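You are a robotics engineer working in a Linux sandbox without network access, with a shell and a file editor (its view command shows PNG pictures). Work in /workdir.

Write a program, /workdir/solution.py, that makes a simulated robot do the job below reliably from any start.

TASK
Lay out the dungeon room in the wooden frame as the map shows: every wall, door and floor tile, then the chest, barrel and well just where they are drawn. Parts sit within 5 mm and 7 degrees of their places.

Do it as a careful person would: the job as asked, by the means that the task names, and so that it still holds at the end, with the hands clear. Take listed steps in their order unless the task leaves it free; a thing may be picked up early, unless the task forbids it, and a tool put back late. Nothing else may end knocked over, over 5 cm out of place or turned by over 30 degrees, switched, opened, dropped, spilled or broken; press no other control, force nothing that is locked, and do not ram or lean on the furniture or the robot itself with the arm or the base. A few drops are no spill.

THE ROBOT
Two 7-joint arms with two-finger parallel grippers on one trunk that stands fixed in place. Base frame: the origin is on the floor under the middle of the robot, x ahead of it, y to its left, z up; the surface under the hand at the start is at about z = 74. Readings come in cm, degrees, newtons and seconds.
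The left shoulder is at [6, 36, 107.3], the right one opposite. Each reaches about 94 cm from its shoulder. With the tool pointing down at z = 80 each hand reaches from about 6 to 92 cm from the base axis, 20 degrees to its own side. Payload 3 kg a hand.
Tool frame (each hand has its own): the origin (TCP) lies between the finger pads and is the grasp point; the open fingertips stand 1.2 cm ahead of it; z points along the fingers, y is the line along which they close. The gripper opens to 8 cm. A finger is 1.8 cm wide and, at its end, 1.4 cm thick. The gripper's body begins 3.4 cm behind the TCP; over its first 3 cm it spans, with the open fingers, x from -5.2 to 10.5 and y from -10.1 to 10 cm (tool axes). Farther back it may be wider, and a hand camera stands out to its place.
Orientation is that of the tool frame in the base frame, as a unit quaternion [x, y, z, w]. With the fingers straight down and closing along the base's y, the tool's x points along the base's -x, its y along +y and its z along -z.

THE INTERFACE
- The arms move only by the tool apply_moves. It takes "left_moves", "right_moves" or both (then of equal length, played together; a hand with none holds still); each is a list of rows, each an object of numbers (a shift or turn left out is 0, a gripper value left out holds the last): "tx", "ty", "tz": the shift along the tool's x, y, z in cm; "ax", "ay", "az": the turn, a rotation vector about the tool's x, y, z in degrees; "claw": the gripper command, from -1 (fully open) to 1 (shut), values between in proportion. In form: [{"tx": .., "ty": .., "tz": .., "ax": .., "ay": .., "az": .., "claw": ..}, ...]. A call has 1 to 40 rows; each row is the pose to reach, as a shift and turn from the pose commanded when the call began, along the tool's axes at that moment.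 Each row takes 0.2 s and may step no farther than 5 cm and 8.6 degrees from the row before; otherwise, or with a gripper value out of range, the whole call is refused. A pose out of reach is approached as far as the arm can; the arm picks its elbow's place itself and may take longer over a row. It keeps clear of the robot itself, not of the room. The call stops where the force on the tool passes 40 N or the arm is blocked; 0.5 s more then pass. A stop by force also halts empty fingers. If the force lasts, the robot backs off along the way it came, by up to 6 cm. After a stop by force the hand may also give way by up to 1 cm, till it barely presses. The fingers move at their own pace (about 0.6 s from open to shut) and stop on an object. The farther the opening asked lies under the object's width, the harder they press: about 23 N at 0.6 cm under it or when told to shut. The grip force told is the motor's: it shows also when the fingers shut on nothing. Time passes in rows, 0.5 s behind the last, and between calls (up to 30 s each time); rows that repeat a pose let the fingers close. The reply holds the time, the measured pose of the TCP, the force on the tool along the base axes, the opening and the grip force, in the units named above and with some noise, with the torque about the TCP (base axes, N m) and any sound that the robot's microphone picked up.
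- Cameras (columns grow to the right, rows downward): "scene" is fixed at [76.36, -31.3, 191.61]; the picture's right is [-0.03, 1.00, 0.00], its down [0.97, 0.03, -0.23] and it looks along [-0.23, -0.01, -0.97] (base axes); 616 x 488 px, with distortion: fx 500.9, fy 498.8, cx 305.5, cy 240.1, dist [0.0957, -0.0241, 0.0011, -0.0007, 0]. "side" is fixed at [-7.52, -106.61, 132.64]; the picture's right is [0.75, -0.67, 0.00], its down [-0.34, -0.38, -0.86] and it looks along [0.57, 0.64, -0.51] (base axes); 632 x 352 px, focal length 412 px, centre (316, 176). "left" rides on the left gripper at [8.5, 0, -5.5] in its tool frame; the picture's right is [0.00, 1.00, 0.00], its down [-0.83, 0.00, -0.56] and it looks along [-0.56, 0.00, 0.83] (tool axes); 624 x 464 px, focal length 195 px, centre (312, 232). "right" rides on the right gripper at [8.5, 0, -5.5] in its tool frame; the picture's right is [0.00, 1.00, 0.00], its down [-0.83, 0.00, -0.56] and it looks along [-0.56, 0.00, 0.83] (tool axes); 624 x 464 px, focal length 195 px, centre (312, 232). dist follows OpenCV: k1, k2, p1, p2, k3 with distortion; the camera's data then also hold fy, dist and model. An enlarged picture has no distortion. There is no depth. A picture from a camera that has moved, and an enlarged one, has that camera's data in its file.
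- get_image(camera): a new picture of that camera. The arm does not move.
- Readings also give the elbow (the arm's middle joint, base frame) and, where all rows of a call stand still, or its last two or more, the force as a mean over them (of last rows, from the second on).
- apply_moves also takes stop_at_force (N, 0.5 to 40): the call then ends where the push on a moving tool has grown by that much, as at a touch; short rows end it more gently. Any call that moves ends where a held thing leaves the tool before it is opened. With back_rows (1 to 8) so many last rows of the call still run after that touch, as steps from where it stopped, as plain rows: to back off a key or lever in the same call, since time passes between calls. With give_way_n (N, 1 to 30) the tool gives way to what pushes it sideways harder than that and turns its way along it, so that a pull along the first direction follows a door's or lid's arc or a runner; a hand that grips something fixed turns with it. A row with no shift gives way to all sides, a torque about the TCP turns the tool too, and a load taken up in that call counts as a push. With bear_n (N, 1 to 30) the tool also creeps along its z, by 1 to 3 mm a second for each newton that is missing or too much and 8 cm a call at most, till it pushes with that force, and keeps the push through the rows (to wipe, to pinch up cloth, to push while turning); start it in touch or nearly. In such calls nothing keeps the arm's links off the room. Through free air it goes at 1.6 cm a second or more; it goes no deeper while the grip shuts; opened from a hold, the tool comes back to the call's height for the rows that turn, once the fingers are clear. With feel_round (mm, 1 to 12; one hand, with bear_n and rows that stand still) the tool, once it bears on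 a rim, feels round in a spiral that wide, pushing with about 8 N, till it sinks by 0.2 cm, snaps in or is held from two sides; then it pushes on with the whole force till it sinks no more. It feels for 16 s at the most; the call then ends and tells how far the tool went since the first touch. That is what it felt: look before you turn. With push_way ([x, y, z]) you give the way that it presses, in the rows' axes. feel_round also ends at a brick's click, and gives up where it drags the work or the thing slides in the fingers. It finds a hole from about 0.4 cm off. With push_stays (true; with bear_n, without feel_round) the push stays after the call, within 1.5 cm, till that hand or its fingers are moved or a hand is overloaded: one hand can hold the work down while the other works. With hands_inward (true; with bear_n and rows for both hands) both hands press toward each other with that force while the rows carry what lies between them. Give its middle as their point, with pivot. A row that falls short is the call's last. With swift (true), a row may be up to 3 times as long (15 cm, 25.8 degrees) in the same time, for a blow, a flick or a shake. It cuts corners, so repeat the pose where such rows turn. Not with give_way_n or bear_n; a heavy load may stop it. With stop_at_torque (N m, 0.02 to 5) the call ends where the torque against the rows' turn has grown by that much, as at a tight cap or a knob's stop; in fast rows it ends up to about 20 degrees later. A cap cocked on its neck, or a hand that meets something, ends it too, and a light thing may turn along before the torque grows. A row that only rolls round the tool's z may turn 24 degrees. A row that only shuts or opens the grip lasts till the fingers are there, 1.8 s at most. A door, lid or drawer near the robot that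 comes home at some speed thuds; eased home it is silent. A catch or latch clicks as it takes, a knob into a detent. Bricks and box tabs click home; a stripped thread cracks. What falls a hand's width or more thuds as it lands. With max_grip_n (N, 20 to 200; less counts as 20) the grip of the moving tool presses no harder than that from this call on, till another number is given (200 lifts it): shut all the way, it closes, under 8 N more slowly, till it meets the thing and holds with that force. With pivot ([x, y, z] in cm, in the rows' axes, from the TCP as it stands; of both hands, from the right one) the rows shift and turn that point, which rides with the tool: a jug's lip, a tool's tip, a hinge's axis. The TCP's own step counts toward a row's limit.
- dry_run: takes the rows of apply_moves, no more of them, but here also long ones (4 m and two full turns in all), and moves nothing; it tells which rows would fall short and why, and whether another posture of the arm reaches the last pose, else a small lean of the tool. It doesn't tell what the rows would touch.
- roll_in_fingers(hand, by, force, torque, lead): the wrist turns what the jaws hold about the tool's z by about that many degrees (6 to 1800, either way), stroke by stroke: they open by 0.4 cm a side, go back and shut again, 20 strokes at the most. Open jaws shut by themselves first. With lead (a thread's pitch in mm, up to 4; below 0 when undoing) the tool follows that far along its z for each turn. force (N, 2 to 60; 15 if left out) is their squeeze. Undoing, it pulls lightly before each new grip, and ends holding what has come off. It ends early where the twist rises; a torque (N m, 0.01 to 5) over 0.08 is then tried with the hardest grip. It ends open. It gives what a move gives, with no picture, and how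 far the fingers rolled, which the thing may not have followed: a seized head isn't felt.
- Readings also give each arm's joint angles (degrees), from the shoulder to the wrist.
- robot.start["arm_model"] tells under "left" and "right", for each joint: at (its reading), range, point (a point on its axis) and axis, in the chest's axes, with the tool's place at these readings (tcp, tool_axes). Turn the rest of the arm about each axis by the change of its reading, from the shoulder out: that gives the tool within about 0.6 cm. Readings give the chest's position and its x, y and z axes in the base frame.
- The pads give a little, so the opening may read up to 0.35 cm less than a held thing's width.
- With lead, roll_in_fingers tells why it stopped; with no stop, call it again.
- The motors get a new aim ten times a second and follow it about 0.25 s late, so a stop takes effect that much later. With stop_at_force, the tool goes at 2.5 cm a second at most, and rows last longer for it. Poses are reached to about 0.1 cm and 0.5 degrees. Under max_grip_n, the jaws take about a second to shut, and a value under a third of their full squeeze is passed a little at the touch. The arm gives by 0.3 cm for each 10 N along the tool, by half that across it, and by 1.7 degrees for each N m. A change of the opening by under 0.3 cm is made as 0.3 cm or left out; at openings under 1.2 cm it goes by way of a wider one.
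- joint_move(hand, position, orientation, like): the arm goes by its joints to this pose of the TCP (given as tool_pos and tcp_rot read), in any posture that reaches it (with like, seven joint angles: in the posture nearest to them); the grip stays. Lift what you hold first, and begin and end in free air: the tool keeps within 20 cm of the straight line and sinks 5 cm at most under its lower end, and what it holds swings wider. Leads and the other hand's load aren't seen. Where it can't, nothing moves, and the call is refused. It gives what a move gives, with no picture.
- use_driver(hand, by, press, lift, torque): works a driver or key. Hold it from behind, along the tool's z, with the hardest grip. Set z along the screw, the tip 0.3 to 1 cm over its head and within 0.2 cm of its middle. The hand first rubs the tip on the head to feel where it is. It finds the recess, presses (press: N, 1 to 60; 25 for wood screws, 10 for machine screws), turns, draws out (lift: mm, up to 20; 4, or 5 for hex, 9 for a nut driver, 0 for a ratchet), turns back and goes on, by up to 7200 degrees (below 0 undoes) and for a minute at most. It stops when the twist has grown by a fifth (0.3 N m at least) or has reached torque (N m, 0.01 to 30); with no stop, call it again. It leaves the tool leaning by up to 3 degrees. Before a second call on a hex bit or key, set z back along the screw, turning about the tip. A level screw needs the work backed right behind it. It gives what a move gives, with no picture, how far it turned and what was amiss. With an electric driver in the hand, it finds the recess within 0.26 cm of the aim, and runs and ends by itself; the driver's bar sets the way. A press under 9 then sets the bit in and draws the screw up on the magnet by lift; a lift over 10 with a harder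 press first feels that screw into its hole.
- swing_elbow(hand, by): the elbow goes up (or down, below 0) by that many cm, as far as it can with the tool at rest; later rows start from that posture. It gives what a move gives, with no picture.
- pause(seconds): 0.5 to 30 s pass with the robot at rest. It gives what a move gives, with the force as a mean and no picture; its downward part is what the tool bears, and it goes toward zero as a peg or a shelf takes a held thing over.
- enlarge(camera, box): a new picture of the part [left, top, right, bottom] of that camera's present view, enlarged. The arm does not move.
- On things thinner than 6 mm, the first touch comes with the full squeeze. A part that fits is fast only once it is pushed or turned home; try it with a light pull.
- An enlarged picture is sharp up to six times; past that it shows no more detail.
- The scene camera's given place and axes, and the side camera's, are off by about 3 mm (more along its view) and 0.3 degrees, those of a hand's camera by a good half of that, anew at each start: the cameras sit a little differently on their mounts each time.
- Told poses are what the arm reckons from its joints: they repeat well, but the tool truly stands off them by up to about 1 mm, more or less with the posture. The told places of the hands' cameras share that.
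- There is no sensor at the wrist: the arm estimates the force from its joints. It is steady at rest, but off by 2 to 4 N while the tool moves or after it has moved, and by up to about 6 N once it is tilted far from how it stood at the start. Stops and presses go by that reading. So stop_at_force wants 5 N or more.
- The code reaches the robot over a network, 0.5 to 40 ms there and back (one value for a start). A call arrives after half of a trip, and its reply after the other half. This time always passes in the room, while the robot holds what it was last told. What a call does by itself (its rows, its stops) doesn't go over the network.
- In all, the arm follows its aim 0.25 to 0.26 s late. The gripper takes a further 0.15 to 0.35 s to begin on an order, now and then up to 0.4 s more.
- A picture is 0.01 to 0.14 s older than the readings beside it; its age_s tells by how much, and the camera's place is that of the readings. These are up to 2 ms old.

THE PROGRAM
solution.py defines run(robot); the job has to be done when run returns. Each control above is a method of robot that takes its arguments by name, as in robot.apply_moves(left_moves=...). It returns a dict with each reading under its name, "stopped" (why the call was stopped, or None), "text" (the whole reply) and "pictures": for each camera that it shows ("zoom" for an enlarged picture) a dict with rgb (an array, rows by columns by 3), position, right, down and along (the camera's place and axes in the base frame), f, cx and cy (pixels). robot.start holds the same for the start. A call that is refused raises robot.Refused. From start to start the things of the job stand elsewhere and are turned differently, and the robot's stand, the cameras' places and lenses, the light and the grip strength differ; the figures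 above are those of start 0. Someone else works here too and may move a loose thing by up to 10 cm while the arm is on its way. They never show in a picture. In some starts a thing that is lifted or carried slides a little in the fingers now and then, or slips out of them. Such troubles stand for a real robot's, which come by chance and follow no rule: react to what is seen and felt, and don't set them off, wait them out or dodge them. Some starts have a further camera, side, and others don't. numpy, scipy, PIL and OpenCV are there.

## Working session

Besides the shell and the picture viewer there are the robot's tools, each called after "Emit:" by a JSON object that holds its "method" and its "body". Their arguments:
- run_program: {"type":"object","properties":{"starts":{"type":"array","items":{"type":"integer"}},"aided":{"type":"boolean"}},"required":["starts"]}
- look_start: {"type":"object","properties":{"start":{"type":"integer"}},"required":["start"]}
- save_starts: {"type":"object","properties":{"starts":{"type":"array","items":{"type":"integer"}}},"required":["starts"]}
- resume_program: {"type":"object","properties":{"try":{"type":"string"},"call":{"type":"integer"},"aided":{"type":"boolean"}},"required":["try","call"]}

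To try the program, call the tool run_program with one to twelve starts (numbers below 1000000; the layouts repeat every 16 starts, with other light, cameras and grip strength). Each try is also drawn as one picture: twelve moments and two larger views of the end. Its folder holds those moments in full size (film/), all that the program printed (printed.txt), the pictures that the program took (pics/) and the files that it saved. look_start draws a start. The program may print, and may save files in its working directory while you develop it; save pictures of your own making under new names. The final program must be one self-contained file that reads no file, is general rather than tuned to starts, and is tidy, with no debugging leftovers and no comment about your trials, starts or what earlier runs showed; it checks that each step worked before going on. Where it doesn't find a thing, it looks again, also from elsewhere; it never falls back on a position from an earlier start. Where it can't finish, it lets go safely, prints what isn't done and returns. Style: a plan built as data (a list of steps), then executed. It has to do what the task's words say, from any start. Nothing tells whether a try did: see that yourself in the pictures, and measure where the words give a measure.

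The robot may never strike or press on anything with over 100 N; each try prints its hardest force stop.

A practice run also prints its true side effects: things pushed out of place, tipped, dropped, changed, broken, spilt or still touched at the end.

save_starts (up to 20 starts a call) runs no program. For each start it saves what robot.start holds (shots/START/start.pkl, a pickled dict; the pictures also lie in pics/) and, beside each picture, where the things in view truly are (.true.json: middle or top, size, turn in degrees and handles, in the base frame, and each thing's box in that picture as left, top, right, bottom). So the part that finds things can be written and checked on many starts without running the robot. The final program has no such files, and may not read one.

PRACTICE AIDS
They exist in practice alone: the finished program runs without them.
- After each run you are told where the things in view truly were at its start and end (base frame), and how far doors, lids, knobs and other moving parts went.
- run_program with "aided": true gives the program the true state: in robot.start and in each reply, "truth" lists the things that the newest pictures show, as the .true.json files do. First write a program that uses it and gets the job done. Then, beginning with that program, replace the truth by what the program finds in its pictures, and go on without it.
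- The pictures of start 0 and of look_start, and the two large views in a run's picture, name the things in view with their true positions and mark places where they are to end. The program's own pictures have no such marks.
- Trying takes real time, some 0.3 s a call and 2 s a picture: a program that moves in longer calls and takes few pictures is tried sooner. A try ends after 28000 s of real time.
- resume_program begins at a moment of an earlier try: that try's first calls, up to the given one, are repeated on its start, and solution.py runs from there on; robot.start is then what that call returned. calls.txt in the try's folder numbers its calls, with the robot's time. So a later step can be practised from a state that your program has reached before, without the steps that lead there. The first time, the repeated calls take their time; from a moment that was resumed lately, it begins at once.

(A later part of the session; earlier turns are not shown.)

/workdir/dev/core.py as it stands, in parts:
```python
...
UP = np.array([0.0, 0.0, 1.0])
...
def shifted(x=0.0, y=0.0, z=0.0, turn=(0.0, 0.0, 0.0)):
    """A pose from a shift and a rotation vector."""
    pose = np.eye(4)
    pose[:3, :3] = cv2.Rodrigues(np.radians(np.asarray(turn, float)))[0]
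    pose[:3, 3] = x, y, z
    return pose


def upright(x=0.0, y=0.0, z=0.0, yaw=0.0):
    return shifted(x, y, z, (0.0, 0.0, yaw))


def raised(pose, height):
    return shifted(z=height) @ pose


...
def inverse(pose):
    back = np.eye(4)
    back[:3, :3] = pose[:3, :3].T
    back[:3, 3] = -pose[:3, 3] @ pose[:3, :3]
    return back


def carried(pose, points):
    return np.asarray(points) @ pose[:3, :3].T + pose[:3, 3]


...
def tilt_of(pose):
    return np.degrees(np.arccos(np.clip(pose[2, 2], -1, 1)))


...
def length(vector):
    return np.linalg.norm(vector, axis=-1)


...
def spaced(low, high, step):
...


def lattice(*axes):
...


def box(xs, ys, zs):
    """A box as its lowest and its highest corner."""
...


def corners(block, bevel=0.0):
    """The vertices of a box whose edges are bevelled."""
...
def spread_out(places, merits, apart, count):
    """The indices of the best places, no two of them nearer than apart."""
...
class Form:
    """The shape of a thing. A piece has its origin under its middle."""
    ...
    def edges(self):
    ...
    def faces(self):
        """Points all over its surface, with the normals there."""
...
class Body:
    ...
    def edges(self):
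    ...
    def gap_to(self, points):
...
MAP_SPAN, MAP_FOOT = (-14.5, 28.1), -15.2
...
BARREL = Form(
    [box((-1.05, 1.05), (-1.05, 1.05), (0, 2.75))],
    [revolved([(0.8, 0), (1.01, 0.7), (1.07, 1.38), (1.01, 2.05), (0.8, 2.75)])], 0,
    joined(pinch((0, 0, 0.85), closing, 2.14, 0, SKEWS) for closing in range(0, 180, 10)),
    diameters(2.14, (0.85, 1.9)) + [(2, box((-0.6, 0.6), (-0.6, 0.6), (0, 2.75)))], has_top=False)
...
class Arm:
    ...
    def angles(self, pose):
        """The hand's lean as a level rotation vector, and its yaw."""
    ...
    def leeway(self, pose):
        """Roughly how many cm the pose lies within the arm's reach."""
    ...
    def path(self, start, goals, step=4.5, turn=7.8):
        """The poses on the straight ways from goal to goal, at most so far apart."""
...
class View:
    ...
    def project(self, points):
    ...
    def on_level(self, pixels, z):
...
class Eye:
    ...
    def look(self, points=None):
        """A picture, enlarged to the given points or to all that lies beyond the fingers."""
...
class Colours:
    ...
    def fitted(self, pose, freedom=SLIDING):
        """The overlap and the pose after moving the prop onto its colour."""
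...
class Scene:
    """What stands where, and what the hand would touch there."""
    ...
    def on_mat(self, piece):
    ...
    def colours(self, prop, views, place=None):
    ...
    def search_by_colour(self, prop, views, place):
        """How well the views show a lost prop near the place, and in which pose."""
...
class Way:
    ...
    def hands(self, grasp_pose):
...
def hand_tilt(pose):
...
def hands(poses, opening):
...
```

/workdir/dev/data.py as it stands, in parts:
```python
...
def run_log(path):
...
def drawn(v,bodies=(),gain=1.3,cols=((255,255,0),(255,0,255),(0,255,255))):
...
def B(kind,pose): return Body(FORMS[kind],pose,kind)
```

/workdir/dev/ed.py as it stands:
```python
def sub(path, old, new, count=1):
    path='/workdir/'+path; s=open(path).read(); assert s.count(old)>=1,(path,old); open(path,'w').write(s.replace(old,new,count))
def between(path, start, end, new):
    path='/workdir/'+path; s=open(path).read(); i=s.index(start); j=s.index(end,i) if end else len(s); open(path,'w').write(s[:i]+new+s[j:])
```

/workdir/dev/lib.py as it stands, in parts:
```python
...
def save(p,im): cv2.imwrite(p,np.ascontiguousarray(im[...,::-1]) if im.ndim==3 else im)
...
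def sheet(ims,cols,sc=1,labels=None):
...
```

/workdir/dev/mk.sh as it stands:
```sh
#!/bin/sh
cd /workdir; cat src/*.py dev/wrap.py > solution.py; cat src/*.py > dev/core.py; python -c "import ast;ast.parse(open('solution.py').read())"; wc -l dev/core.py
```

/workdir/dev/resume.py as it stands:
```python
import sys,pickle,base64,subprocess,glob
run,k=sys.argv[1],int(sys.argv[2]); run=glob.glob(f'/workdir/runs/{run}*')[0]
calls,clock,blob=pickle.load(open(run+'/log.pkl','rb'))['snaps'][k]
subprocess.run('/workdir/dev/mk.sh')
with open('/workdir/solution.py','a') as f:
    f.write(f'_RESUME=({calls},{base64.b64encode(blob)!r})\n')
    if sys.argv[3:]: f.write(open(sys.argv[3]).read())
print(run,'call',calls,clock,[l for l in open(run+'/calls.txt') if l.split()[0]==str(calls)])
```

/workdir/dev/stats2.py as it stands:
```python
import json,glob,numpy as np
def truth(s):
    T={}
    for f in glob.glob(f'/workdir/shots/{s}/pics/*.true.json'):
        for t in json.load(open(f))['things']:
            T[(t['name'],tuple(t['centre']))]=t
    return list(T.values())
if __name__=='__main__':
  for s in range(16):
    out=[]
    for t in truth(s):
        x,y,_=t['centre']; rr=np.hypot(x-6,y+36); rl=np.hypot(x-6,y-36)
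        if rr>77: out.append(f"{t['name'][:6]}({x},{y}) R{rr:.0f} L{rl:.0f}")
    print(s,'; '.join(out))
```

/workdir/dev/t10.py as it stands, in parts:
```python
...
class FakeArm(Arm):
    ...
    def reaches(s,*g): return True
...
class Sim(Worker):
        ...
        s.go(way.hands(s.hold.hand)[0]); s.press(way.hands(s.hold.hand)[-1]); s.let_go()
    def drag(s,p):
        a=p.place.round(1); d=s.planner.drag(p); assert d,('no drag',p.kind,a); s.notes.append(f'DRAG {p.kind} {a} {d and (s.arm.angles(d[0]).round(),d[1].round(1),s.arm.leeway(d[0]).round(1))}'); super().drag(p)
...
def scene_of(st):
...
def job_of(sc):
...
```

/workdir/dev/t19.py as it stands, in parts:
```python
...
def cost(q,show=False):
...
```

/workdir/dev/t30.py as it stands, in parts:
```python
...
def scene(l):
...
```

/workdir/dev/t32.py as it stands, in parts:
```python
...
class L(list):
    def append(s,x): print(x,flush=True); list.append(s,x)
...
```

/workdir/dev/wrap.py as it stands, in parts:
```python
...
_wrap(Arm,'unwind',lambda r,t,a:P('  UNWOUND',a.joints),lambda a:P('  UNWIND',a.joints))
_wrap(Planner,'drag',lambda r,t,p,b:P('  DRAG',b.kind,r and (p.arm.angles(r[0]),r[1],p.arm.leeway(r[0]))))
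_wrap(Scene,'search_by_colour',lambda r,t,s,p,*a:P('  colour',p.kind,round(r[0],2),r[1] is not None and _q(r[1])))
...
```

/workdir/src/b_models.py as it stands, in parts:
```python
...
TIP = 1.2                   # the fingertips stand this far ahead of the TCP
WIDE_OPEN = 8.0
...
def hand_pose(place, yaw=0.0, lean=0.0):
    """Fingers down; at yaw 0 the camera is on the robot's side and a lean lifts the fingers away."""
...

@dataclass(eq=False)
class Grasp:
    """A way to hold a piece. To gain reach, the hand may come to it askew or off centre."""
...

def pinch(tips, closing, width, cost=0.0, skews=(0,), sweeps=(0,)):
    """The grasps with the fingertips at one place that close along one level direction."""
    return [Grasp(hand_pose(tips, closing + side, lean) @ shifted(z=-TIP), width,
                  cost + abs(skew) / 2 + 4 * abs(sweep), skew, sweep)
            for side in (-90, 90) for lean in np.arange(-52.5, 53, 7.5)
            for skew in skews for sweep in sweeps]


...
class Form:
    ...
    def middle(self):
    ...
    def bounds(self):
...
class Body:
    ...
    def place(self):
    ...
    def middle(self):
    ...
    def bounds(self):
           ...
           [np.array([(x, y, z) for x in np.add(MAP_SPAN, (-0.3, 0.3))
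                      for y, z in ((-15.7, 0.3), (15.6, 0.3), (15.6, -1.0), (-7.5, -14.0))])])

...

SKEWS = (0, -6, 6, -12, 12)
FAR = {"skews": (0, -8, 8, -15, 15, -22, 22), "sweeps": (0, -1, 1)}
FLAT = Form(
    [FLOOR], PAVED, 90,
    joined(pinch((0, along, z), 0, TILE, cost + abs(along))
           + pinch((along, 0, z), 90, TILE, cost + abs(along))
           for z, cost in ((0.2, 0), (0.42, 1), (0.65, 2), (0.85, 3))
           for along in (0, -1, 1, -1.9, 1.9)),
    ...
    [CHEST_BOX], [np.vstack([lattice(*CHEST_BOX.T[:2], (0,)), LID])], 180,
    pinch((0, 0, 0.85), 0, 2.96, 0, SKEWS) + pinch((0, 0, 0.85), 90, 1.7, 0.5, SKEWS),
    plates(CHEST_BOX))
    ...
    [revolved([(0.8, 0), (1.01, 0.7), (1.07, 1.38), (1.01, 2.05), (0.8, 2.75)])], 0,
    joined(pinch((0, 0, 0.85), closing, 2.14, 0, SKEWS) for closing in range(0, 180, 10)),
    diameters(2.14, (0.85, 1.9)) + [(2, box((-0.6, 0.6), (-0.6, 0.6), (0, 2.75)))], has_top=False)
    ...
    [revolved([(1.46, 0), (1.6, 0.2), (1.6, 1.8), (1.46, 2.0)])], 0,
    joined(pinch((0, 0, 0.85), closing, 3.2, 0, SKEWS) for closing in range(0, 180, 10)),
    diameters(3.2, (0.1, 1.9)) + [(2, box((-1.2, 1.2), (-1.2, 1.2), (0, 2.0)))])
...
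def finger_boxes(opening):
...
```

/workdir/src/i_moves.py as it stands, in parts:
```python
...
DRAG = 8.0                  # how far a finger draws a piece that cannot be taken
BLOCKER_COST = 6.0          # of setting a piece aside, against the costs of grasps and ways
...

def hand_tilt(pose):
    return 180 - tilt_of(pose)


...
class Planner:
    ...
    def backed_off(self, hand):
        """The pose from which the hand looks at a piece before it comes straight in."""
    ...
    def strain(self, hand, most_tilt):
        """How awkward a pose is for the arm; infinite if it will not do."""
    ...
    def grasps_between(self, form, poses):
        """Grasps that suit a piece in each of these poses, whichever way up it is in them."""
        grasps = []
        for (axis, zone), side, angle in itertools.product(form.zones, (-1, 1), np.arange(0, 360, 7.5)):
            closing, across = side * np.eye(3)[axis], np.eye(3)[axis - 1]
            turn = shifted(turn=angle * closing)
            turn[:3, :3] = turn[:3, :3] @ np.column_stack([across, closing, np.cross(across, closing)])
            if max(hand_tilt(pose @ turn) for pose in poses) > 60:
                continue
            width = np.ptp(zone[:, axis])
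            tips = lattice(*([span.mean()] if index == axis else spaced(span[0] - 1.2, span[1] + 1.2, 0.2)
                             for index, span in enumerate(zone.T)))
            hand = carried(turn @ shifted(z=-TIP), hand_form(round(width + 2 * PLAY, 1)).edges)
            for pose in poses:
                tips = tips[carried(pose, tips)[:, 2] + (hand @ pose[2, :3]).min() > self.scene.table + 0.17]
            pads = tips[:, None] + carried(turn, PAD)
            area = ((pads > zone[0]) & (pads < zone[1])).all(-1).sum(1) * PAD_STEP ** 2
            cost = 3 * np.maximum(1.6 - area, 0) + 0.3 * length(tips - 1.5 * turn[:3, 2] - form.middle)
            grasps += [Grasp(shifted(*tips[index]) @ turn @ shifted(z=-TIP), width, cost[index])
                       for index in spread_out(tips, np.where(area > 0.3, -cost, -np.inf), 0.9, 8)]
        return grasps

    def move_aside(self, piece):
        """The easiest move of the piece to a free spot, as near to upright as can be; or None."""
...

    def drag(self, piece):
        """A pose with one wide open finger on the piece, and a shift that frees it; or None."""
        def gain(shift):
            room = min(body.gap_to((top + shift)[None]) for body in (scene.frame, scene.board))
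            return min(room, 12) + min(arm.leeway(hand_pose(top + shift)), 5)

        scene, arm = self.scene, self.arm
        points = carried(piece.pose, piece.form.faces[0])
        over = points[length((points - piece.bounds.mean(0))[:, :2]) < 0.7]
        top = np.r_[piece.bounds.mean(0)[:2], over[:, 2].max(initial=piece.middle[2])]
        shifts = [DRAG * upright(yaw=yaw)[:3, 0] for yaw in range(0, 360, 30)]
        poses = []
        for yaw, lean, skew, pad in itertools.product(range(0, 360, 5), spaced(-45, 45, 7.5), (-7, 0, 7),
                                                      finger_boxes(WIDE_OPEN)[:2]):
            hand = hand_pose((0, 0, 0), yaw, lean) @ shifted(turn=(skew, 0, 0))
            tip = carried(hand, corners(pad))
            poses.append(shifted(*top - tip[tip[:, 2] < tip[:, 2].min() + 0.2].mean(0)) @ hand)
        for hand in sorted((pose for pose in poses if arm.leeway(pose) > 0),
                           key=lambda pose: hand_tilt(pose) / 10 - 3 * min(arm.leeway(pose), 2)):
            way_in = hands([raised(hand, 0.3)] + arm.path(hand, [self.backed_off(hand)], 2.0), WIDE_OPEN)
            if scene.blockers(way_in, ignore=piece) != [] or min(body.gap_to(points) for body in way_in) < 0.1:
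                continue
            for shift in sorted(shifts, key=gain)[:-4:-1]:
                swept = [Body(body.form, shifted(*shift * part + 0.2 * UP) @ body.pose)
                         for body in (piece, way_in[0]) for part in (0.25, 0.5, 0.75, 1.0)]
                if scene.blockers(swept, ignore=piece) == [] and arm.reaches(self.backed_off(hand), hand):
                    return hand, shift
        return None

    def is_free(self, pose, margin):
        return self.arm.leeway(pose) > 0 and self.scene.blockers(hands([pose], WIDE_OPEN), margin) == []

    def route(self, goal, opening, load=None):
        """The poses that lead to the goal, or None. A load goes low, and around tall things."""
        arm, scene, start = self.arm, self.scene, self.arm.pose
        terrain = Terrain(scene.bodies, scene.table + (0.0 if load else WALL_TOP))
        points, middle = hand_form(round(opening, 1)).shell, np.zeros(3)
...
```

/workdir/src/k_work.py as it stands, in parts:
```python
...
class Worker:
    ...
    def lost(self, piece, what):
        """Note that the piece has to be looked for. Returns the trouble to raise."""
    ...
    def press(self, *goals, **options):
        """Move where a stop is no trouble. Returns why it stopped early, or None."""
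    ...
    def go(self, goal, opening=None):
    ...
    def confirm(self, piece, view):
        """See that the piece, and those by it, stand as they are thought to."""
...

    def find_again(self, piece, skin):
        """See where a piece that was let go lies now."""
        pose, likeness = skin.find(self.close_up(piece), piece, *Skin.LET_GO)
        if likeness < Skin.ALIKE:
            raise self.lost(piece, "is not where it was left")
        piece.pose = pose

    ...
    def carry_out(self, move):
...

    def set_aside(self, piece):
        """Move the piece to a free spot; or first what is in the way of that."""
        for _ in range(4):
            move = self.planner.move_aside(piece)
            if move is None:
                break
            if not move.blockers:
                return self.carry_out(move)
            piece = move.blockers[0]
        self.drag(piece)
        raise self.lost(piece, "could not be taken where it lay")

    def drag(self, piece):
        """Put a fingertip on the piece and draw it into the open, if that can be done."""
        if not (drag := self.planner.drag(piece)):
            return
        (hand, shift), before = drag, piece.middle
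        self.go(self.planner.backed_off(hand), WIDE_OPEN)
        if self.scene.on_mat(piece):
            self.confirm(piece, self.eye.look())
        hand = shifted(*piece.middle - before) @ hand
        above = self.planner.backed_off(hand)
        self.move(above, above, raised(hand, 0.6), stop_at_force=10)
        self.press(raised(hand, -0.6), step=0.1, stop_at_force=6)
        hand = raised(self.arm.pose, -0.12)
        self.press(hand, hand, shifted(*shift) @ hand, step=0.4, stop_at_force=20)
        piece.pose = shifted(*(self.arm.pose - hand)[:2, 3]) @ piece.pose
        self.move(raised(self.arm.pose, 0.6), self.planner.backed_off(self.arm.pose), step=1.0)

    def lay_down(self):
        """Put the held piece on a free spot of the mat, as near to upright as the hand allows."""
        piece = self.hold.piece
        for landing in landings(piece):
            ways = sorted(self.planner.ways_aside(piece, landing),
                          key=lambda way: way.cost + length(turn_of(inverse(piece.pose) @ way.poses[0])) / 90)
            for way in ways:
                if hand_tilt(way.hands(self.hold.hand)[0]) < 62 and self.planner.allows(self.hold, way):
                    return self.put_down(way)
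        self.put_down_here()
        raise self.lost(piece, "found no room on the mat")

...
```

View /workdir/dev/o.png

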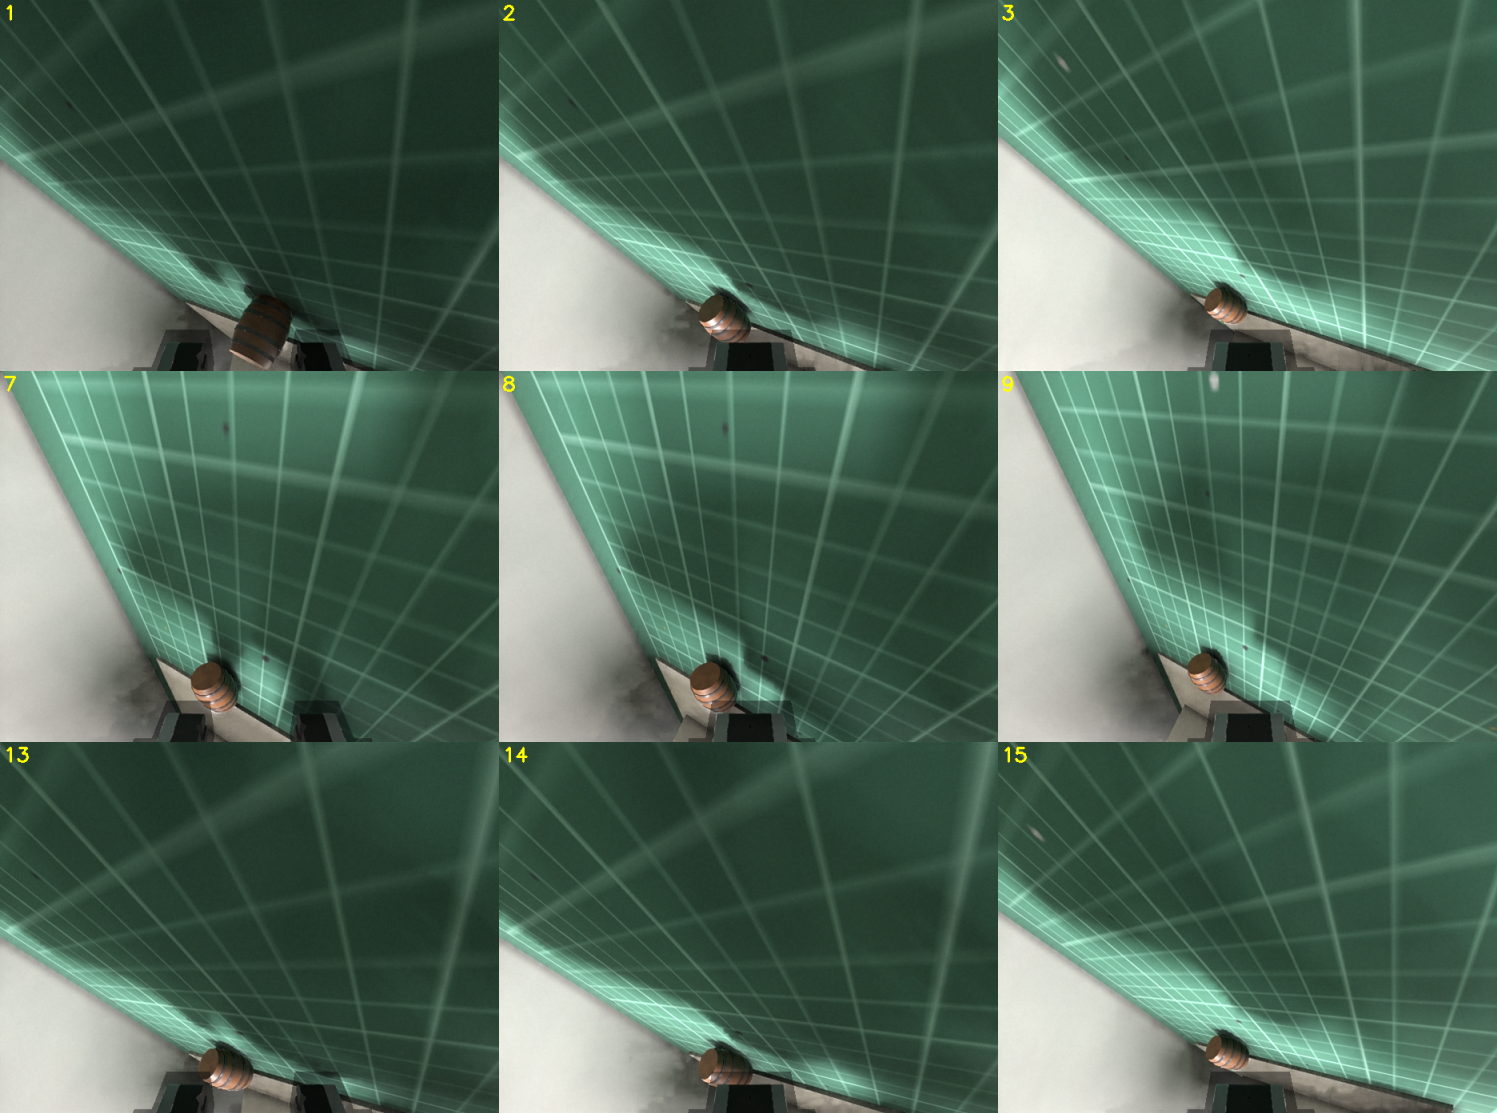

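```bash
cd /workdir && cat > dev/t39.py <<'E'
from data import *
d,view=run_log('runs/018_start15'); v=view(1); tb=d['frame'][2,3]-0.9
for px in ((280/.8,160/.8),(160/.8,95/.8),(110/.8,368/.8)):
    p=v.on_level(np.array(px),tb+0.3); print(p,carried(inverse(d['board']),p))
E
python dev/t39.py; python - <<'E'
import sys; sys.path.insert(0,'/workdir/dev')
from ed import *
between('src/b_models.py','def pinch(','@dataclass(eq=False)\nclass Form','''def pinch(point, closing, width, cost=0.0, depth=0.0, skews=(0,), sweeps=(0,)):
    """The grasps that close along one level direction, with the fingertips so far past a point."""
    return [Grasp(hand_pose(point, closing + side, lean) @ shifted(z=depth - TIP), width,
                  cost + abs(skew) / 2 + 4 * abs(sweep), skew, sweep)
            for side in (-90, 90) for lean in np.arange(-52.5, 53, 7.5)
            for skew in skews for sweep in sweeps]


''')
sub('src/b_models.py','SKEWS = (0, -6, 6, -12, 12)\n','SMALL = {"depth": 0.53, "skews": (0, -6, 6)}\n')
sub('src/b_models.py','pinch((0, 0, 0.85), 0, 2.96, 0, SKEWS) + pinch((0, 0, 0.85), 90, 1.7, 0.5, SKEWS)','pinch((0, 0, 1.38), 0, 2.96, **SMALL) + pinch((0, 0, 1.38), 90, 1.7, 0.5, **SMALL)')
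sub('src/b_models.py','pinch((0, 0, 0.85), closing, 2.14, 0, SKEWS)','pinch((0, 0, 1.38), closing, 2.14, **SMALL)')
sub('src/b_models.py','pinch((0, 0, 0.85), closing, 3.2, 0, SKEWS)','pinch((0, 0, 1.38), closing, 3.2, **SMALL)')
sub('src/i_moves.py','''            grasps += [Grasp(shifted(*tips[index]) @ turn @ shifted(z=-TIP), width, cost[index])
                       for index in spread_out(tips, np.where(area > 0.3, -cost, -np.inf), 0.9, 8)]''',
'''            cost[area < (0.3 if form.period else 0.7)] = np.inf     # a round thing is squeezed out
            grasps += [Grasp(shifted(*tips[index]) @ turn @ shifted(z=-TIP), width, cost[index])
                       for index in spread_out(tips, -cost, 0.9, 8)]''')
sub('src/i_moves.py','''        for yaw, lean, skew, pad in itertools.product(range(0, 360, 5), spaced(-45, 45, 7.5), (-7, 0, 7),
                                                      finger_boxes(WIDE_OPEN)[:2]):
            hand = hand_pose((0, 0, 0), yaw, lean) @ shifted(turn=(skew, 0, 0))
            tip = carried(hand, corners(pad))
            poses.append(shifted(*top - tip[tip[:, 2] < tip[:, 2].min() + 0.2].mean(0)) @ hand)
''','''        for yaw, lean, skew in lattice(spaced(0, 355, 5), spaced(-45, 45, 7.5), spaced(-14, 14, 3.5)):
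            hand = hand_pose((0, 0, 0), yaw, lean) @ shifted(turn=(skew, 0, 0))
            tips = [carried(hand, corners(pad)) for pad in finger_boxes(WIDE_OPEN)[:2]]
            poses += [shifted(*top - tip[tip[:, 2] < tip[:, 2].min() + 0.2].mean(0)) @ hand for tip in tips
                      if tip[:, 2].min() - np.min(tips, (0, 1))[2] < top[2] - scene.table - 0.5]
''')
E
cat > dev/t40.py <<'E'
from t10 import *
for st,kind in ((15,'barrel'),(10,'well')):
 sc=scene_of(st); j=job_of(sc); pl=j.worker.planner; arm=j.worker.arm
 b=[p for p in sc.loose if p.kind==kind][0]; sc.loose=[p for p in sc.loose if p.form is not FLAT]; t=time.time()
 print(pl.move_aside(b),time.time()-t); d=pl.drag(b); print(d and (arm.angles(d[0]),d[1],arm.leeway(d[0])),time.time()-t)
E
timeout 500 python dev/t40.py
```

```text
[ 98.18605834 -57.97528483  74.39476312] [ 27.65802936  -5.63772266 -16.74865462]
[ 98.19910334 -47.93963928  74.39476312] [ 17.62250221  -5.62590274 -16.69543628]
[ 83.40604921 -58.06033569  74.39476312] [ 27.82213757 -13.03162201  -3.95276044]
None 3.2973310947418213
None 13.218324899673462
None 4.849102258682251
(array([-6.82233567, -7.64364249, 95.45937332]), array([-6.92820323, -4.        ,  0.        ]), np.float64(0.039130839666782435)) 11.919037342071533
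```

```bash
cd /workdir && cat > dev/t40.py <<'E'
from t10 import *
sc=scene_of(15); j=job_of(sc); pl=j.worker.planner; arm=j.worker.arm
b=[p for p in sc.loose if p.kind=='barrel'][0]; top=b.place+2.75*UP
thin=Body(Form([box(MAP_SPAN,(MAP_FOOT,-MAP_FOOT),(-0.6,0))]),sc.board.pose)
for op in (8,6,4,2,0):
  res=[]
  for yaw,lean,skew in lattice(spaced(0,355,5),spaced(-60,60,7.5),spaced(-36,36,3)):
    hand=hand_pose((0,0,0),yaw,lean)@shifted(turn=(skew,0,0))
    if hand_tilt(hand)>65 or hand[0,2]<0: continue
    tips=[carried(hand,corners(pad)) for pad in finger_boxes(op)[:2]]
    for tip in tips:
        if tip[:,2].min()-np.min(tips,(0,1))[2]>2.3: continue
        h=shifted(*top-tip[tip[:,2]<tip[:,2].min()+.2].mean(0))@hand
        lw=arm.leeway(h)
        if not -.3<lw<2.5: continue
        H=hands([h],op)[0]
        if H.edges[:,2].min()-sc.table<0.3: continue
        g=[min(H.gap_to(bd.edges),bd.gap_to(H.edges)) for bd in (sc.board,thin)]
        res.append((min(g[1],0.4+2*lw),yaw,lean,skew,lw,*g,H.gap_to(carried(b.pose,BARREL.faces[0]))))
  res.sort(reverse=True); print(op); print(np.array(res[:4]).round(1))
E
timeout 550 python dev/t40.py
```

```text
8
[[  0.2 180.  -60.   15.   -0.1   0.4   0.4  -0. ]
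 [  0.2 215.  -60.  -18.   -0.    0.2   0.2   0. ]
 [  0.2 230.  -60.  -30.   -0.1   0.3   0.3   0. ]
 [  0.1 285.    0.  -12.   -0.1   0.4   0.4   0. ]]
6
[[  0.4 260.  -45.  -24.    0.2  -0.3   0.4   0. ]
 [  0.3  80.   30.   18.    0.    0.3   0.3   0. ]
 [  0.1 260.  -52.5 -27.    0.2  -0.6   0.1   0. ]
 [  0.1 260.  -37.5 -21.    0.2   0.    0.1   0. ]]
4
[[  1.  260.  -52.5 -33.    0.9   0.    1.    0. ]
 [  0.9 255.  -52.5 -27.    0.5   0.    0.9   0. ]
 [  0.8 260.  -45.  -30.    0.9   0.3   0.8   0. ]
 [  0.8 250.  -60.  -24.    0.3  -0.1   0.8   0. ]]
2
[[  1.3 235.  -60.  -12.    0.4   0.6   1.4  -0. ]
 [  1.2 255.  -52.5 -30.    0.4   1.1   1.2   0. ]
 [  1.1 230.  -60.   -9.    0.8   0.5   1.1  -0. ]
 [  1.1 185.  -60.   30.    1.2   0.2   1.1   0. ]]
0
[[  1.2 185.  -60.   30.    0.4   1.2   1.2   0. ]
 [  1.  195.  -60.   21.    0.4   1.    1.    0. ]
 [  1.  235.  -60.  -15.    0.3   1.    1.   -0. ]
 [  0.9 190.  -60.   24.    0.8   0.9   0.9   0. ]]
```

```bash
cd /workdir && python - <<'E'
import sys; sys.path.insert(0,'/workdir/dev')
from ed import *
sub('src/b_models.py','((-15.7, 0.3), (15.6, 0.3), (15.6, -1.0), (-7.5, -14.0))','((-15.7, 0.3), (15.6, 0.3), (15.6, -1.0), (-5.8, -17.2))')
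sub('src/i_moves.py','''def hand_tilt(pose):''','''@dataclass
class Drag:
    """The shut fingers press on a piece in this pose, and draw it by this shift."""
    piece: Body
    hand: np.ndarray
    shift: np.ndarray
    blockers: list


def hand_tilt(pose):''')
between('src/i_moves.py','    def drag(self, piece):','    def is_free(','''    def drag(self, piece):
        """The easiest way to draw a piece that cannot be taken into the open, or None."""
        def gain(shift):
            room = min(body.gap_to((top + shift)[None]) for body in (scene.frame, scene.board))
            return min(room, 12) + min(arm.leeway(hand_pose(top + shift)), 5)

        def touching(yaw, lean, skew):
            hand = hand_pose((0, 0, 0), yaw, lean) @ shifted(turn=(skew, 0, 0))
            tips = carried(hand, np.vstack([corners(pad) for pad in finger_boxes(0)[:2]]))
            return shifted(*top - tips[tips[:, 2] < tips[:, 2].min() + 0.2].mean(0)) @ hand

        scene, arm = self.scene, self.arm
        points = carried(piece.pose, piece.form.faces[0])
        over = points[length((points - piece.bounds.mean(0))[:, :2]) < 0.7]
        top = np.r_[piece.bounds.mean(0)[:2], over[:, 2].max(initial=piece.middle[2])]
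        shifts = sorted((DRAG * upright(yaw=yaw)[:3, 0] for yaw in range(0, 360, 30)), key=gain)[:-4:-1]
        poses = itertools.starmap(touching, lattice(spaced(0, 355, 5), spaced(-60, 60, 7.5), spaced(-24, 24, 8)))
        best, least = None, np.inf
        for cost, hand in sorted(((self.strain(hand, 65), hand) for hand in poses), key=first_item):
            if cost >= least:
                break
            way_in = hands([raised(hand, 0.3)] + arm.path(hand, [self.backed_off(hand)], 2.0), 0)
            before = scene.blockers(way_in, ignore=piece)
            if before is None or min(body.gap_to(points) for body in way_in) < 0.1:
                continue
            for rank, shift in enumerate(shifts):
                after = scene.blockers([Body(body.form, shifted(*shift * part + 0.2 * UP) @ body.pose)
                                        for body in (piece, way_in[0]) for part in (0.25, 0.5, 0.75, 1.0)],
                                       ignore=piece)
                blockers = list(dict.fromkeys(before + (after or [])))
                total = cost + rank + BLOCKER_COST * len(blockers)
                if after is not None and total < least and arm.reaches(self.backed_off(hand), hand):
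                    best, least = Drag(piece, hand, shift, blockers), total
        return best

''')
between('src/k_work.py','    def set_aside(self, piece):','    def lay_down(','''    def set_aside(self, piece):
        """Carry the piece to a free spot, else drag it; or first move what is in the way of that."""
        blocked = []
        while blocked.count(piece) < 2:
            move = piece not in blocked and self.planner.move_aside(piece) or self.planner.drag(piece)
            if not move:
                break
            if not move.blockers:
                return self.drag(move) if isinstance(move, Drag) else self.carry_out(move)
            blocked.append(piece)
            piece = move.blockers[0]
        raise self.lost(piece, "cannot be taken where it lies")

    def drag(self, drag):
        piece, before = drag.piece, drag.piece.middle
        self.go(self.planner.backed_off(drag.hand), 0)
        if self.scene.on_mat(piece):
            self.confirm(piece, self.eye.look())
        hand = shifted(*piece.middle - before) @ drag.hand
        above = self.planner.backed_off(hand)
        self.move(above, above, raised(hand, 0.6), stop_at_force=10)
        self.press(raised(hand, -0.6), step=0.1, stop_at_force=6)
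        hand = raised(self.arm.pose, -0.12)
        self.press(hand, hand, shifted(*drag.shift) @ hand, step=0.4, stop_at_force=20)
        piece.pose = shifted(*(self.arm.pose - hand)[:2, 3]) @ piece.pose
        self.move(raised(self.arm.pose, 0.6), self.planner.backed_off(self.arm.pose), step=1.0)
        raise self.lost(piece, "was dragged, as it could not be taken where it lay")

''')
sub('dev/wrap.py',"r and (p.arm.angles(r[0]),r[1],p.arm.leeway(r[0]))))","round(t),r and (p.arm.angles(r.hand),r.shift,p.arm.leeway(r.hand),[b.kind for b in r.blockers])))")
between('dev/t10.py','    def drag(s,p):','    def find_again','''    def drag(s,d):
        s.notes.append(f'DRAG {d.piece.kind} {d.piece.place.round(1)} {(s.arm.angles(d.hand).round(),d.shift.round(1),s.arm.leeway(d.hand).round(1))}'); super().drag(d)
''')
E
(timeout 560 python dev/t10.py 15 > dev/a.txt & timeout 560 python dev/t10.py 10 > dev/b.txt; wait); cat dev/a.txt dev/b.txt | cut -c1-900; nproc
```

```text
keeping the barrel in reach: the barrel was dragged, as it could not be taken where it lay
15 38 s; rows 1677 ['grate[ 62. -54.] lean 8/8 c2.9 s0,0 lw16.1 w0.6', 'flagstone[ 78. -63.] lean 8/8 c3.0 s0,0 lw0.0 w0.6', 'DRAG barrel [ 88.4 -62.6  74.1] (array([  35.,  -42., -152.]), array([-6.9, -4. ,  0. ]), np.float64(0.1))', 'barrel[ 81. -67.] lean 8/8 c0.0 s0,0 lw0.3 w0.0 ASIDE [ 70. -64.] t0'] [2.9, 3.1, 3.1, 11.7, 3.0, 2.8, 2.8, 3.1, 2.8, 2.8, 2.8, 2.8, 2.9, 8.1, 2.9, 2.9, 8.1, 1.8, 8.1, 8.1]
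keeping the well in reach: the well was dragged, as it could not be taken where it lay
10 28 s; rows 1698 ['flagstone[45. -6.] lean 0/0 c1.0 s0,0 lw13.6 w0.6', 'flagstone[ 31. -32.] lean 8/8 c2.0 s0,0 lw0.5 w0.6', 'DRAG well [ 88.1 -64.4  74.1] (array([  38.,  -50., -156.]), array([-6.9, -4. ,  0. ]), np.float64(0.1))', 'well[ 81. -68.] lean 15/15 c0.0 s0,0 lw1.6 w0.0 ASIDE [ 68. -69.] t0'] [2.9, 3.1, 3.1, 3.1, 3.0, 2.9, 2.8, 2.8, 2.8, 3.0, 2.8, 2.8, 2.9, 3.3, 2.9, 2.9, 8.1, 8.1, 1.8, 8.1]
2
```

```bash
cd /workdir && python dev/resume.py 016_start15 10
```

```text
2514 dev/core.py
/workdir/runs/016_start15 call 162 316.7 ['162 317.3 s dry_run\n']
```

Emit:
{"method": "resume_program", "body": {"try": "016_start15", "call": 162}}

```text
start 15: the program ran to its end; ended at 724 s after 288 calls; force stops 0; side effects: none; picture: runs/020_start15/film.png
truly, at the start (base frame, cm): flagstone tile middle [45.2, -24.0, 74.4], turned 84.0 degrees; iron grate tile middle [62.2, -53.6, 74.4], turned 55.0 degrees; flagstone tile middle [53.7, 5.3, 74.4], turned -95.0 degrees; flagstone tile middle [78.5, -62.7, 74.4], turned 19.0 degrees; straight wall tile middle [59.3, -15.9, 76.9], turned -7.0 degrees; double door corner tile middle [68.7, -62.3, 76.9], turned -151.0 degrees; blind corner tile middle [32.8, -21.0, 76.9], turned -56.0 degrees; straight wall tile middle [34.8, -80.5, 76.9], turned -123.0 degrees; straight wall tile middle [75.0, -4.2, 76.9], turned -8.0 degrees; door wall tile middle [55.3, -76.3, 76.9], turned -65.0 degrees; straight wall tile middle [68.2, -13.9, 76.9], turned -103.0 degrees; straight wall tile middle [72.3, -53.3, 76.9], turned -47.0 degrees; straight wall tile middle [64.1, -2.2, 76.9], turned 60.0 degrees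; blind corner tile middle [53.4, -59.7, 76.9], turned -165.0 degrees; door wall tile middle [37.8, -12.4, 76.9], turned 70.0 degrees; blind corner tile middle [65.0, -81.9, 76.9], turned -88.0 degrees
truly, at the end (base frame, cm): flagstone tile middle [63.8, -34.2, 75.3], turned 90.0 degrees; iron grate tile middle [63.8, -39.6, 75.3], turned 0.0 degrees; flagstone tile middle [58.7, -34.5, 75.3], turned -90.0 degrees; flagstone tile middle [58.7, -39.6, 75.3], turned 90.0 degrees; straight wall tile middle [53.8, -13.3, 76.9], turned 0.0 degrees; double door corner tile middle [68.7, -62.3, 76.9], turned -151.0 degrees; blind corner tile middle [32.8, -21.0, 76.9], turned -56.0 degrees; straight wall tile middle [34.8, -80.5, 76.9], turned -123.0 degrees; straight wall tile middle [75.0, -4.2, 76.9], turned -8.0 degrees; door wall tile middle [55.3, -76.3, 76.9], turned -65.0 degrees; straight wall tile middle [68.2, -13.9, 76.9], turned -103.0 degrees; straight wall tile middle [37.6, -45.2, 76.9], turned -60.0 degrees; straight wall tile middle [64.1, -2.2, 76.9], turned 60.0 degrees; blind corner tile middle [53.4, -59.7, 76.9], turned -165.0 degrees; door wall tile middle [37.8, -12.4, 76.9], turned 70.0 degrees; blind corner tile middle [65.0, -81.9, 76.9], turned -88.0 degrees
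keeping the barrel in reach: the barrel cannot be taken where it lies
picking up what fell: the barrel cannot be taken where it lies
picking up what fell: the barrel cannot be taken where it lies
picking up what fell: the barrel cannot be taken where it lies
picking up what fell: the barrel cannot be taken where it lies
picking up what fell: the barrel cannot be taken where it lies
picking up what fell: the barrel cannot be taken where it lies
picking up what fell: the barrel cannot be taken where it lies
picking up what fell: the barrel cannot be taken where it lies
picking up what fell: the barrel cannot be taken where it lies
picking up what fell: the barrel cannot be taken where it lies
Stuck picking up what fell failed too often
```

```bash
cd /workdir; head -40 runs/020_start15/log.txt | cut -c1-170; grep -E "seat|TROUBLE|colour" runs/020_start15/log.txt | cut -c1-110 | tail -42
```

```text
[317 p-1] STEP #0 keeping the barrel in reach j [-4. 26. -3.] off [0. 0. 0.]
[317 p-1]   dry run refuses [ 87.4  -61.85  78.54] [  34.74  -41.59 -152.07] 0.1 from [ 58.75 -43.41  79.45] [ 0.08  0.08 89.84] right hand would fall short: row 24, 25, 
[317 p-1]   dry run refuses [ 87.4  -61.85  78.54] [  34.74  -41.59 -152.07] 0.1 from [ 58.75 -43.41  79.45] [ 0.08  0.08 89.84] right hand would fall short: row 24, 25, 
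[317 p-1]   dry run refuses [ 87.4  -61.85  78.54] [  34.74  -41.59 -152.07] 0.1 from [ 58.75 -43.41  79.45] [ 0.08  0.08 89.84] right hand would fall short: row 24, 25, 
[317 p-1]   dry run refuses [ 87.49 -61.94  78.62] [  35.6   -43.5  -158.03] 0.2 from [ 58.75 -43.41  79.45] [ 0.08  0.08 89.84] right hand would fall short: row 24, 25, 
[317 p-1]   dry run refuses [ 87.49 -61.94  78.62] [  35.6   -43.5  -158.03] 0.2 from [ 58.75 -43.41  79.45] [ 0.08  0.08 89.84] right hand would fall short: row 24, 25, 
[317 p-1]   dry run refuses [ 87.49 -61.94  78.62] [  35.6   -43.5  -158.03] 0.2 from [ 58.75 -43.41  79.45] [ 0.08  0.08 89.84] right hand would fall short: row 24, 25, 
[317 p-1]   dry run refuses [ 87.7 -62.6  78.3] [  33.92  -49.88 -150.38] 0.6 from [ 58.75 -43.41  79.45] [ 0.08  0.08 89.84] right hand would fall short: row 24, 25, 26,
[317 p-1]   dry run refuses [ 87.7 -62.6  78.3] [  33.92  -49.88 -150.38] 0.6 from [ 58.75 -43.41  79.45] [ 0.08  0.08 89.84] right hand would fall short: row 24, 25, 26,
[317 p-1]   dry run refuses [ 87.7 -62.6  78.3] [  33.92  -49.88 -150.38] 0.6 from [ 58.75 -43.41  79.45] [ 0.08  0.08 89.84] right hand would fall short: row 24, 25, 26,
[317 p-1]   dry run refuses [ 87.33 -61.88  78.51] [  33.48  -53.15 -161.01] 1.7 from [ 58.75 -43.41  79.45] [ 0.08  0.08 89.84] right hand would fall short: row 25, 26, 
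[317 p-1]   dry run refuses [ 87.33 -61.88  78.51] [  33.48  -53.15 -161.01] 1.7 from [ 58.75 -43.41  79.45] [ 0.08  0.08 89.84] right hand would fall short: row 25, 26, 
[317 p-1]   dry run refuses [ 87.33 -61.88  78.51] [  33.48  -53.15 -161.01] 1.7 from [ 58.75 -43.41  79.45] [ 0.08  0.08 89.84] right hand would fall short: row 25, 26, 
[317 p-1]   dry run refuses [ 87.92 -62.95  78.27] [  34.41  -49.15 -145.  ] 0.1 from [ 58.75 -43.41  79.45] [ 0.08  0.08 89.84] right hand would fall short: row 25, 26, 
[317 p-1]   dry run refuses [ 87.92 -62.95  78.27] [  34.41  -49.15 -145.  ] 0.1 from [ 58.75 -43.41  79.45] [ 0.08  0.08 89.84] right hand would fall short: row 25, 26, 
[317 p-1]   dry run refuses [ 87.92 -62.95  78.27] [  34.41  -49.15 -145.  ] 0.1 from [ 58.75 -43.41  79.45] [ 0.08  0.08 89.84] right hand would fall short: row 25, 26, 
[317 p-1]   dry run refuses [ 87.73 -62.66  78.31] [  33.66  -51.2  -155.72] 0.8 from [ 58.75 -43.41  79.45] [ 0.08  0.08 89.84] right hand would fall short: row 25, 26, 
[317 p-1]   dry run refuses [ 87.73 -62.66  78.31] [  33.66  -51.2  -155.72] 0.8 from [ 58.75 -43.41  79.45] [ 0.08  0.08 89.84] right hand would fall short: row 25, 26, 
[317 p-1]   dry run refuses [ 87.73 -62.66  78.31] [  33.66  -51.2  -155.72] 0.8 from [ 58.75 -43.41  79.45] [ 0.08  0.08 89.84] right hand would fall short: row 25, 26, 
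[317 p-1]   dry run refuses [ 87.27 -61.98  78.51] [  37.99  -50.03 -156.01] 0.7 from [ 58.75 -43.41  79.45] [ 0.08  0.08 89.84] right hand would fall short: row 25, 26, 
[317 p-1]   dry run refuses [ 87.27 -61.98  78.51] [  37.99  -50.03 -156.01] 0.7 from [ 58.75 -43.41  79.45] [ 0.08  0.08 89.84] right hand would fall short: row 25, 26, 
[317 p-1]   dry run refuses [ 87.27 -61.98  78.51] [  37.99  -50.03 -156.01] 0.7 from [ 58.75 -43.41  79.45] [ 0.08  0.08 89.84] right hand would fall short: row 25, 26, 
[317 p-1]   DRAG barrel 57 None
[317 p-1] TROUBLE the barrel cannot be taken where it lies [ 88.35 -62.59  75.45]
[317 p-1] STEP #1 recovering j [-4. 26. -3.] off [0. 0. 0.]
[358 p11]   through []
[358 p11]   colour barrel 0.9 (90.4,-63.1,75.2 y79 t90)
[358 p11]  REVISE 2s at [ 88.3 -62.6  75.5] [0, 4, 8] ['barrel(88.4,-62.6,74.1 y-5 t0)->(90.4,-63.1,75.2 y79 t90)'] lost []
[358 p11] STEP #2 picking up what fell j [  4.  40. -25.] off [ 0.03 -0.08  0.01]
[358 p11]   DRAG barrel 6 None
[358 p11] TROUBLE the barrel cannot be taken where it lies [ 89.01 -62.85  75.13]
[358 p11] STEP #3 recovering j [  4.  40. -25.] off [ 0.03 -0.08  0.01]
[394 p23]   through []
[394 p23]   colour barrel 0.97 (90.3,-63.1,75.2 y-12 t90)
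[394 p23]  REVISE 2s at [ 89.  -62.8  75.1] [12, 16, 20] ['barrel(90.4,-63.1,75.2 y79 t90)->(90.3,-63.1,75.2 y-12 t90)'] lost []
[394 p23] STEP #4 picking up what fell j [-30.  40.  14.] off [-0.06 -0.09 -0.  ]
[394 p23]   DRAG barrel 6 None
[394 p23] TROUBLE the barrel cannot be taken where it lies [ 89.   -62.75  75.12]
[394 p23] STEP #5 recovering j [-30.  40.  14.] off [-0.06 -0.09 -0.  ]
[429 p35]   through []
[317 p-1] TROUBLE the barrel cannot be taken where it lies [ 88.35 -62.59  75.45]
[358 p11]   colour barrel 0.9 (90.4,-63.1,75.2 y79 t90)
[358 p11] TROUBLE the barrel cannot be taken where it lies [ 89.01 -62.85  75.13]
[394 p23]   colour barrel 0.97 (90.3,-63.1,75.2 y-12 t90)
[394 p23] TROUBLE the barrel cannot be taken where it lies [ 89.   -62.75  75.12]
[429 p35]   colour barrel 0.98 (90.3,-63.1,75.2 y79 t90)
[429 p35] TROUBLE the barrel cannot be taken where it lies [ 88.96 -62.84  75.13]
[464 p47]   colour barrel 0.99 (90.3,-63.1,75.2 y79 t90)
[464 p47] TROUBLE the barrel cannot be taken where it lies [ 88.95 -62.85  75.13]
[500 p59]   colour barrel 0.99 (90.3,-63.1,75.2 y79 t90)
[500 p59] TROUBLE the barrel cannot be taken where it lies [ 88.96 -62.83  75.13]
[537 p71]   colour barrel 0.99 (90.3,-63.1,75.2 y-11 t90)
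[537 p71] TROUBLE the barrel cannot be taken where it lies [ 88.99 -62.78  75.12]
[571 p83]   colour barrel 0.97 (90.3,-63.1,75.2 y79 t90)
[571 p83] TROUBLE the barrel cannot be taken where it lies [ 89.   -62.85  75.13]
[608 p95]   colour barrel 0.96 (90.3,-63.0,75.2 y79 t90)
[608 p95] TROUBLE the barrel cannot be taken where it lies [ 88.98 -62.82  75.13]
[644 p107]   colour barrel 0.91 (87.6,-62.5,75.2 y79 t90)
[644 p107] TROUBLE the barrel cannot be taken where it lies [ 88.96 -62.83  75.2 ]
[682 p119]   colour barrel 0.89 (90.3,-63.1,75.2 y-12 t90)
[682 p119] TROUBLE the barrel cannot be taken where it lies [ 88.99 -62.76  75.12]
[716 p131]   colour barrel 0.98 (90.3,-63.1,75.2 y78 t90)
```

```bash
cd /workdir && grep -m1 "dry run" runs/020_start15/log.txt | cut -c130-; grep "dry run" runs/020_start15/log.txt | sed -n 10p | cut -c130-; cat > dev/t41.py <<'E'
from data import *
d,view=run_log(glob.glob('runs/'+sys.argv[1]+'*')[0])
revs=[l for l in d['log'] if l['tag']=='revise']; ims=[]
for l in revs[:2]:
    sc=Scene(d['frame'],d['board']); sc.laid=[B(*p) for p in l['laid']]; sc.loose=[B(*p) for p in l['loose']]
    V=[view(n) for n in l['views']]; b=B('barrel',upright(88.38,-62.63,sc.table))
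    c=sc.colours(b,V,l['place']); up=c.fitted(b.pose); best=sc.search_by_colour(b,V,l['place'])
    print(up[0],up[1][:3,3],best[0],best[1][:3,3],tilt_of(best[1]))
    for v in V:
        im=drawn(v,[B('barrel',up[1]),B('barrel',best[1])]); u,w=v.project(b.middle[None])[0].astype(int)
        im=cv2.copyMakeBorder(im,60,60,60,60,0)[w+20:w+100,u+20:u+100]; ims.append(cv2.resize(im,(320,320),interpolation=cv2.INTER_CUBIC))
lib.save('dev/o.png',lib.sheet(ims,3,1))
E
python dev/t41.py 020_start15
```

```text
right hand would fall short: row 24, 25, 26, 27, 28, 29, 30, 31, 32, 33, 34 (row 24: joint 2, 7 at its end (1 is at the shoulder); short by 0.3 cm and 45.0 degrees; another posture of the arm reaches the last pose)
right hand would fall short: row 25, 26, 27, 28, 29, 30, 31, 32, 33, 34, 35, 36, 37 (row 25: joint 7 at its end (1 is at the shoulder); short by 0.1 cm and 38.0 degrees; another posture of the arm reaches the last pose)
0.8716931216931217 [ 88.38393886 -62.69087996  74.09476312] 0.89811320754717 [ 90.35525837 -63.05804974  75.16476312] 89.99999999991
0.8732590529247911 [ 88.37317736 -62.6645342   74.09476312] 0.8864059590316574 [ 87.63088331 -62.50426375  75.16476312] 89.99999999990999
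```

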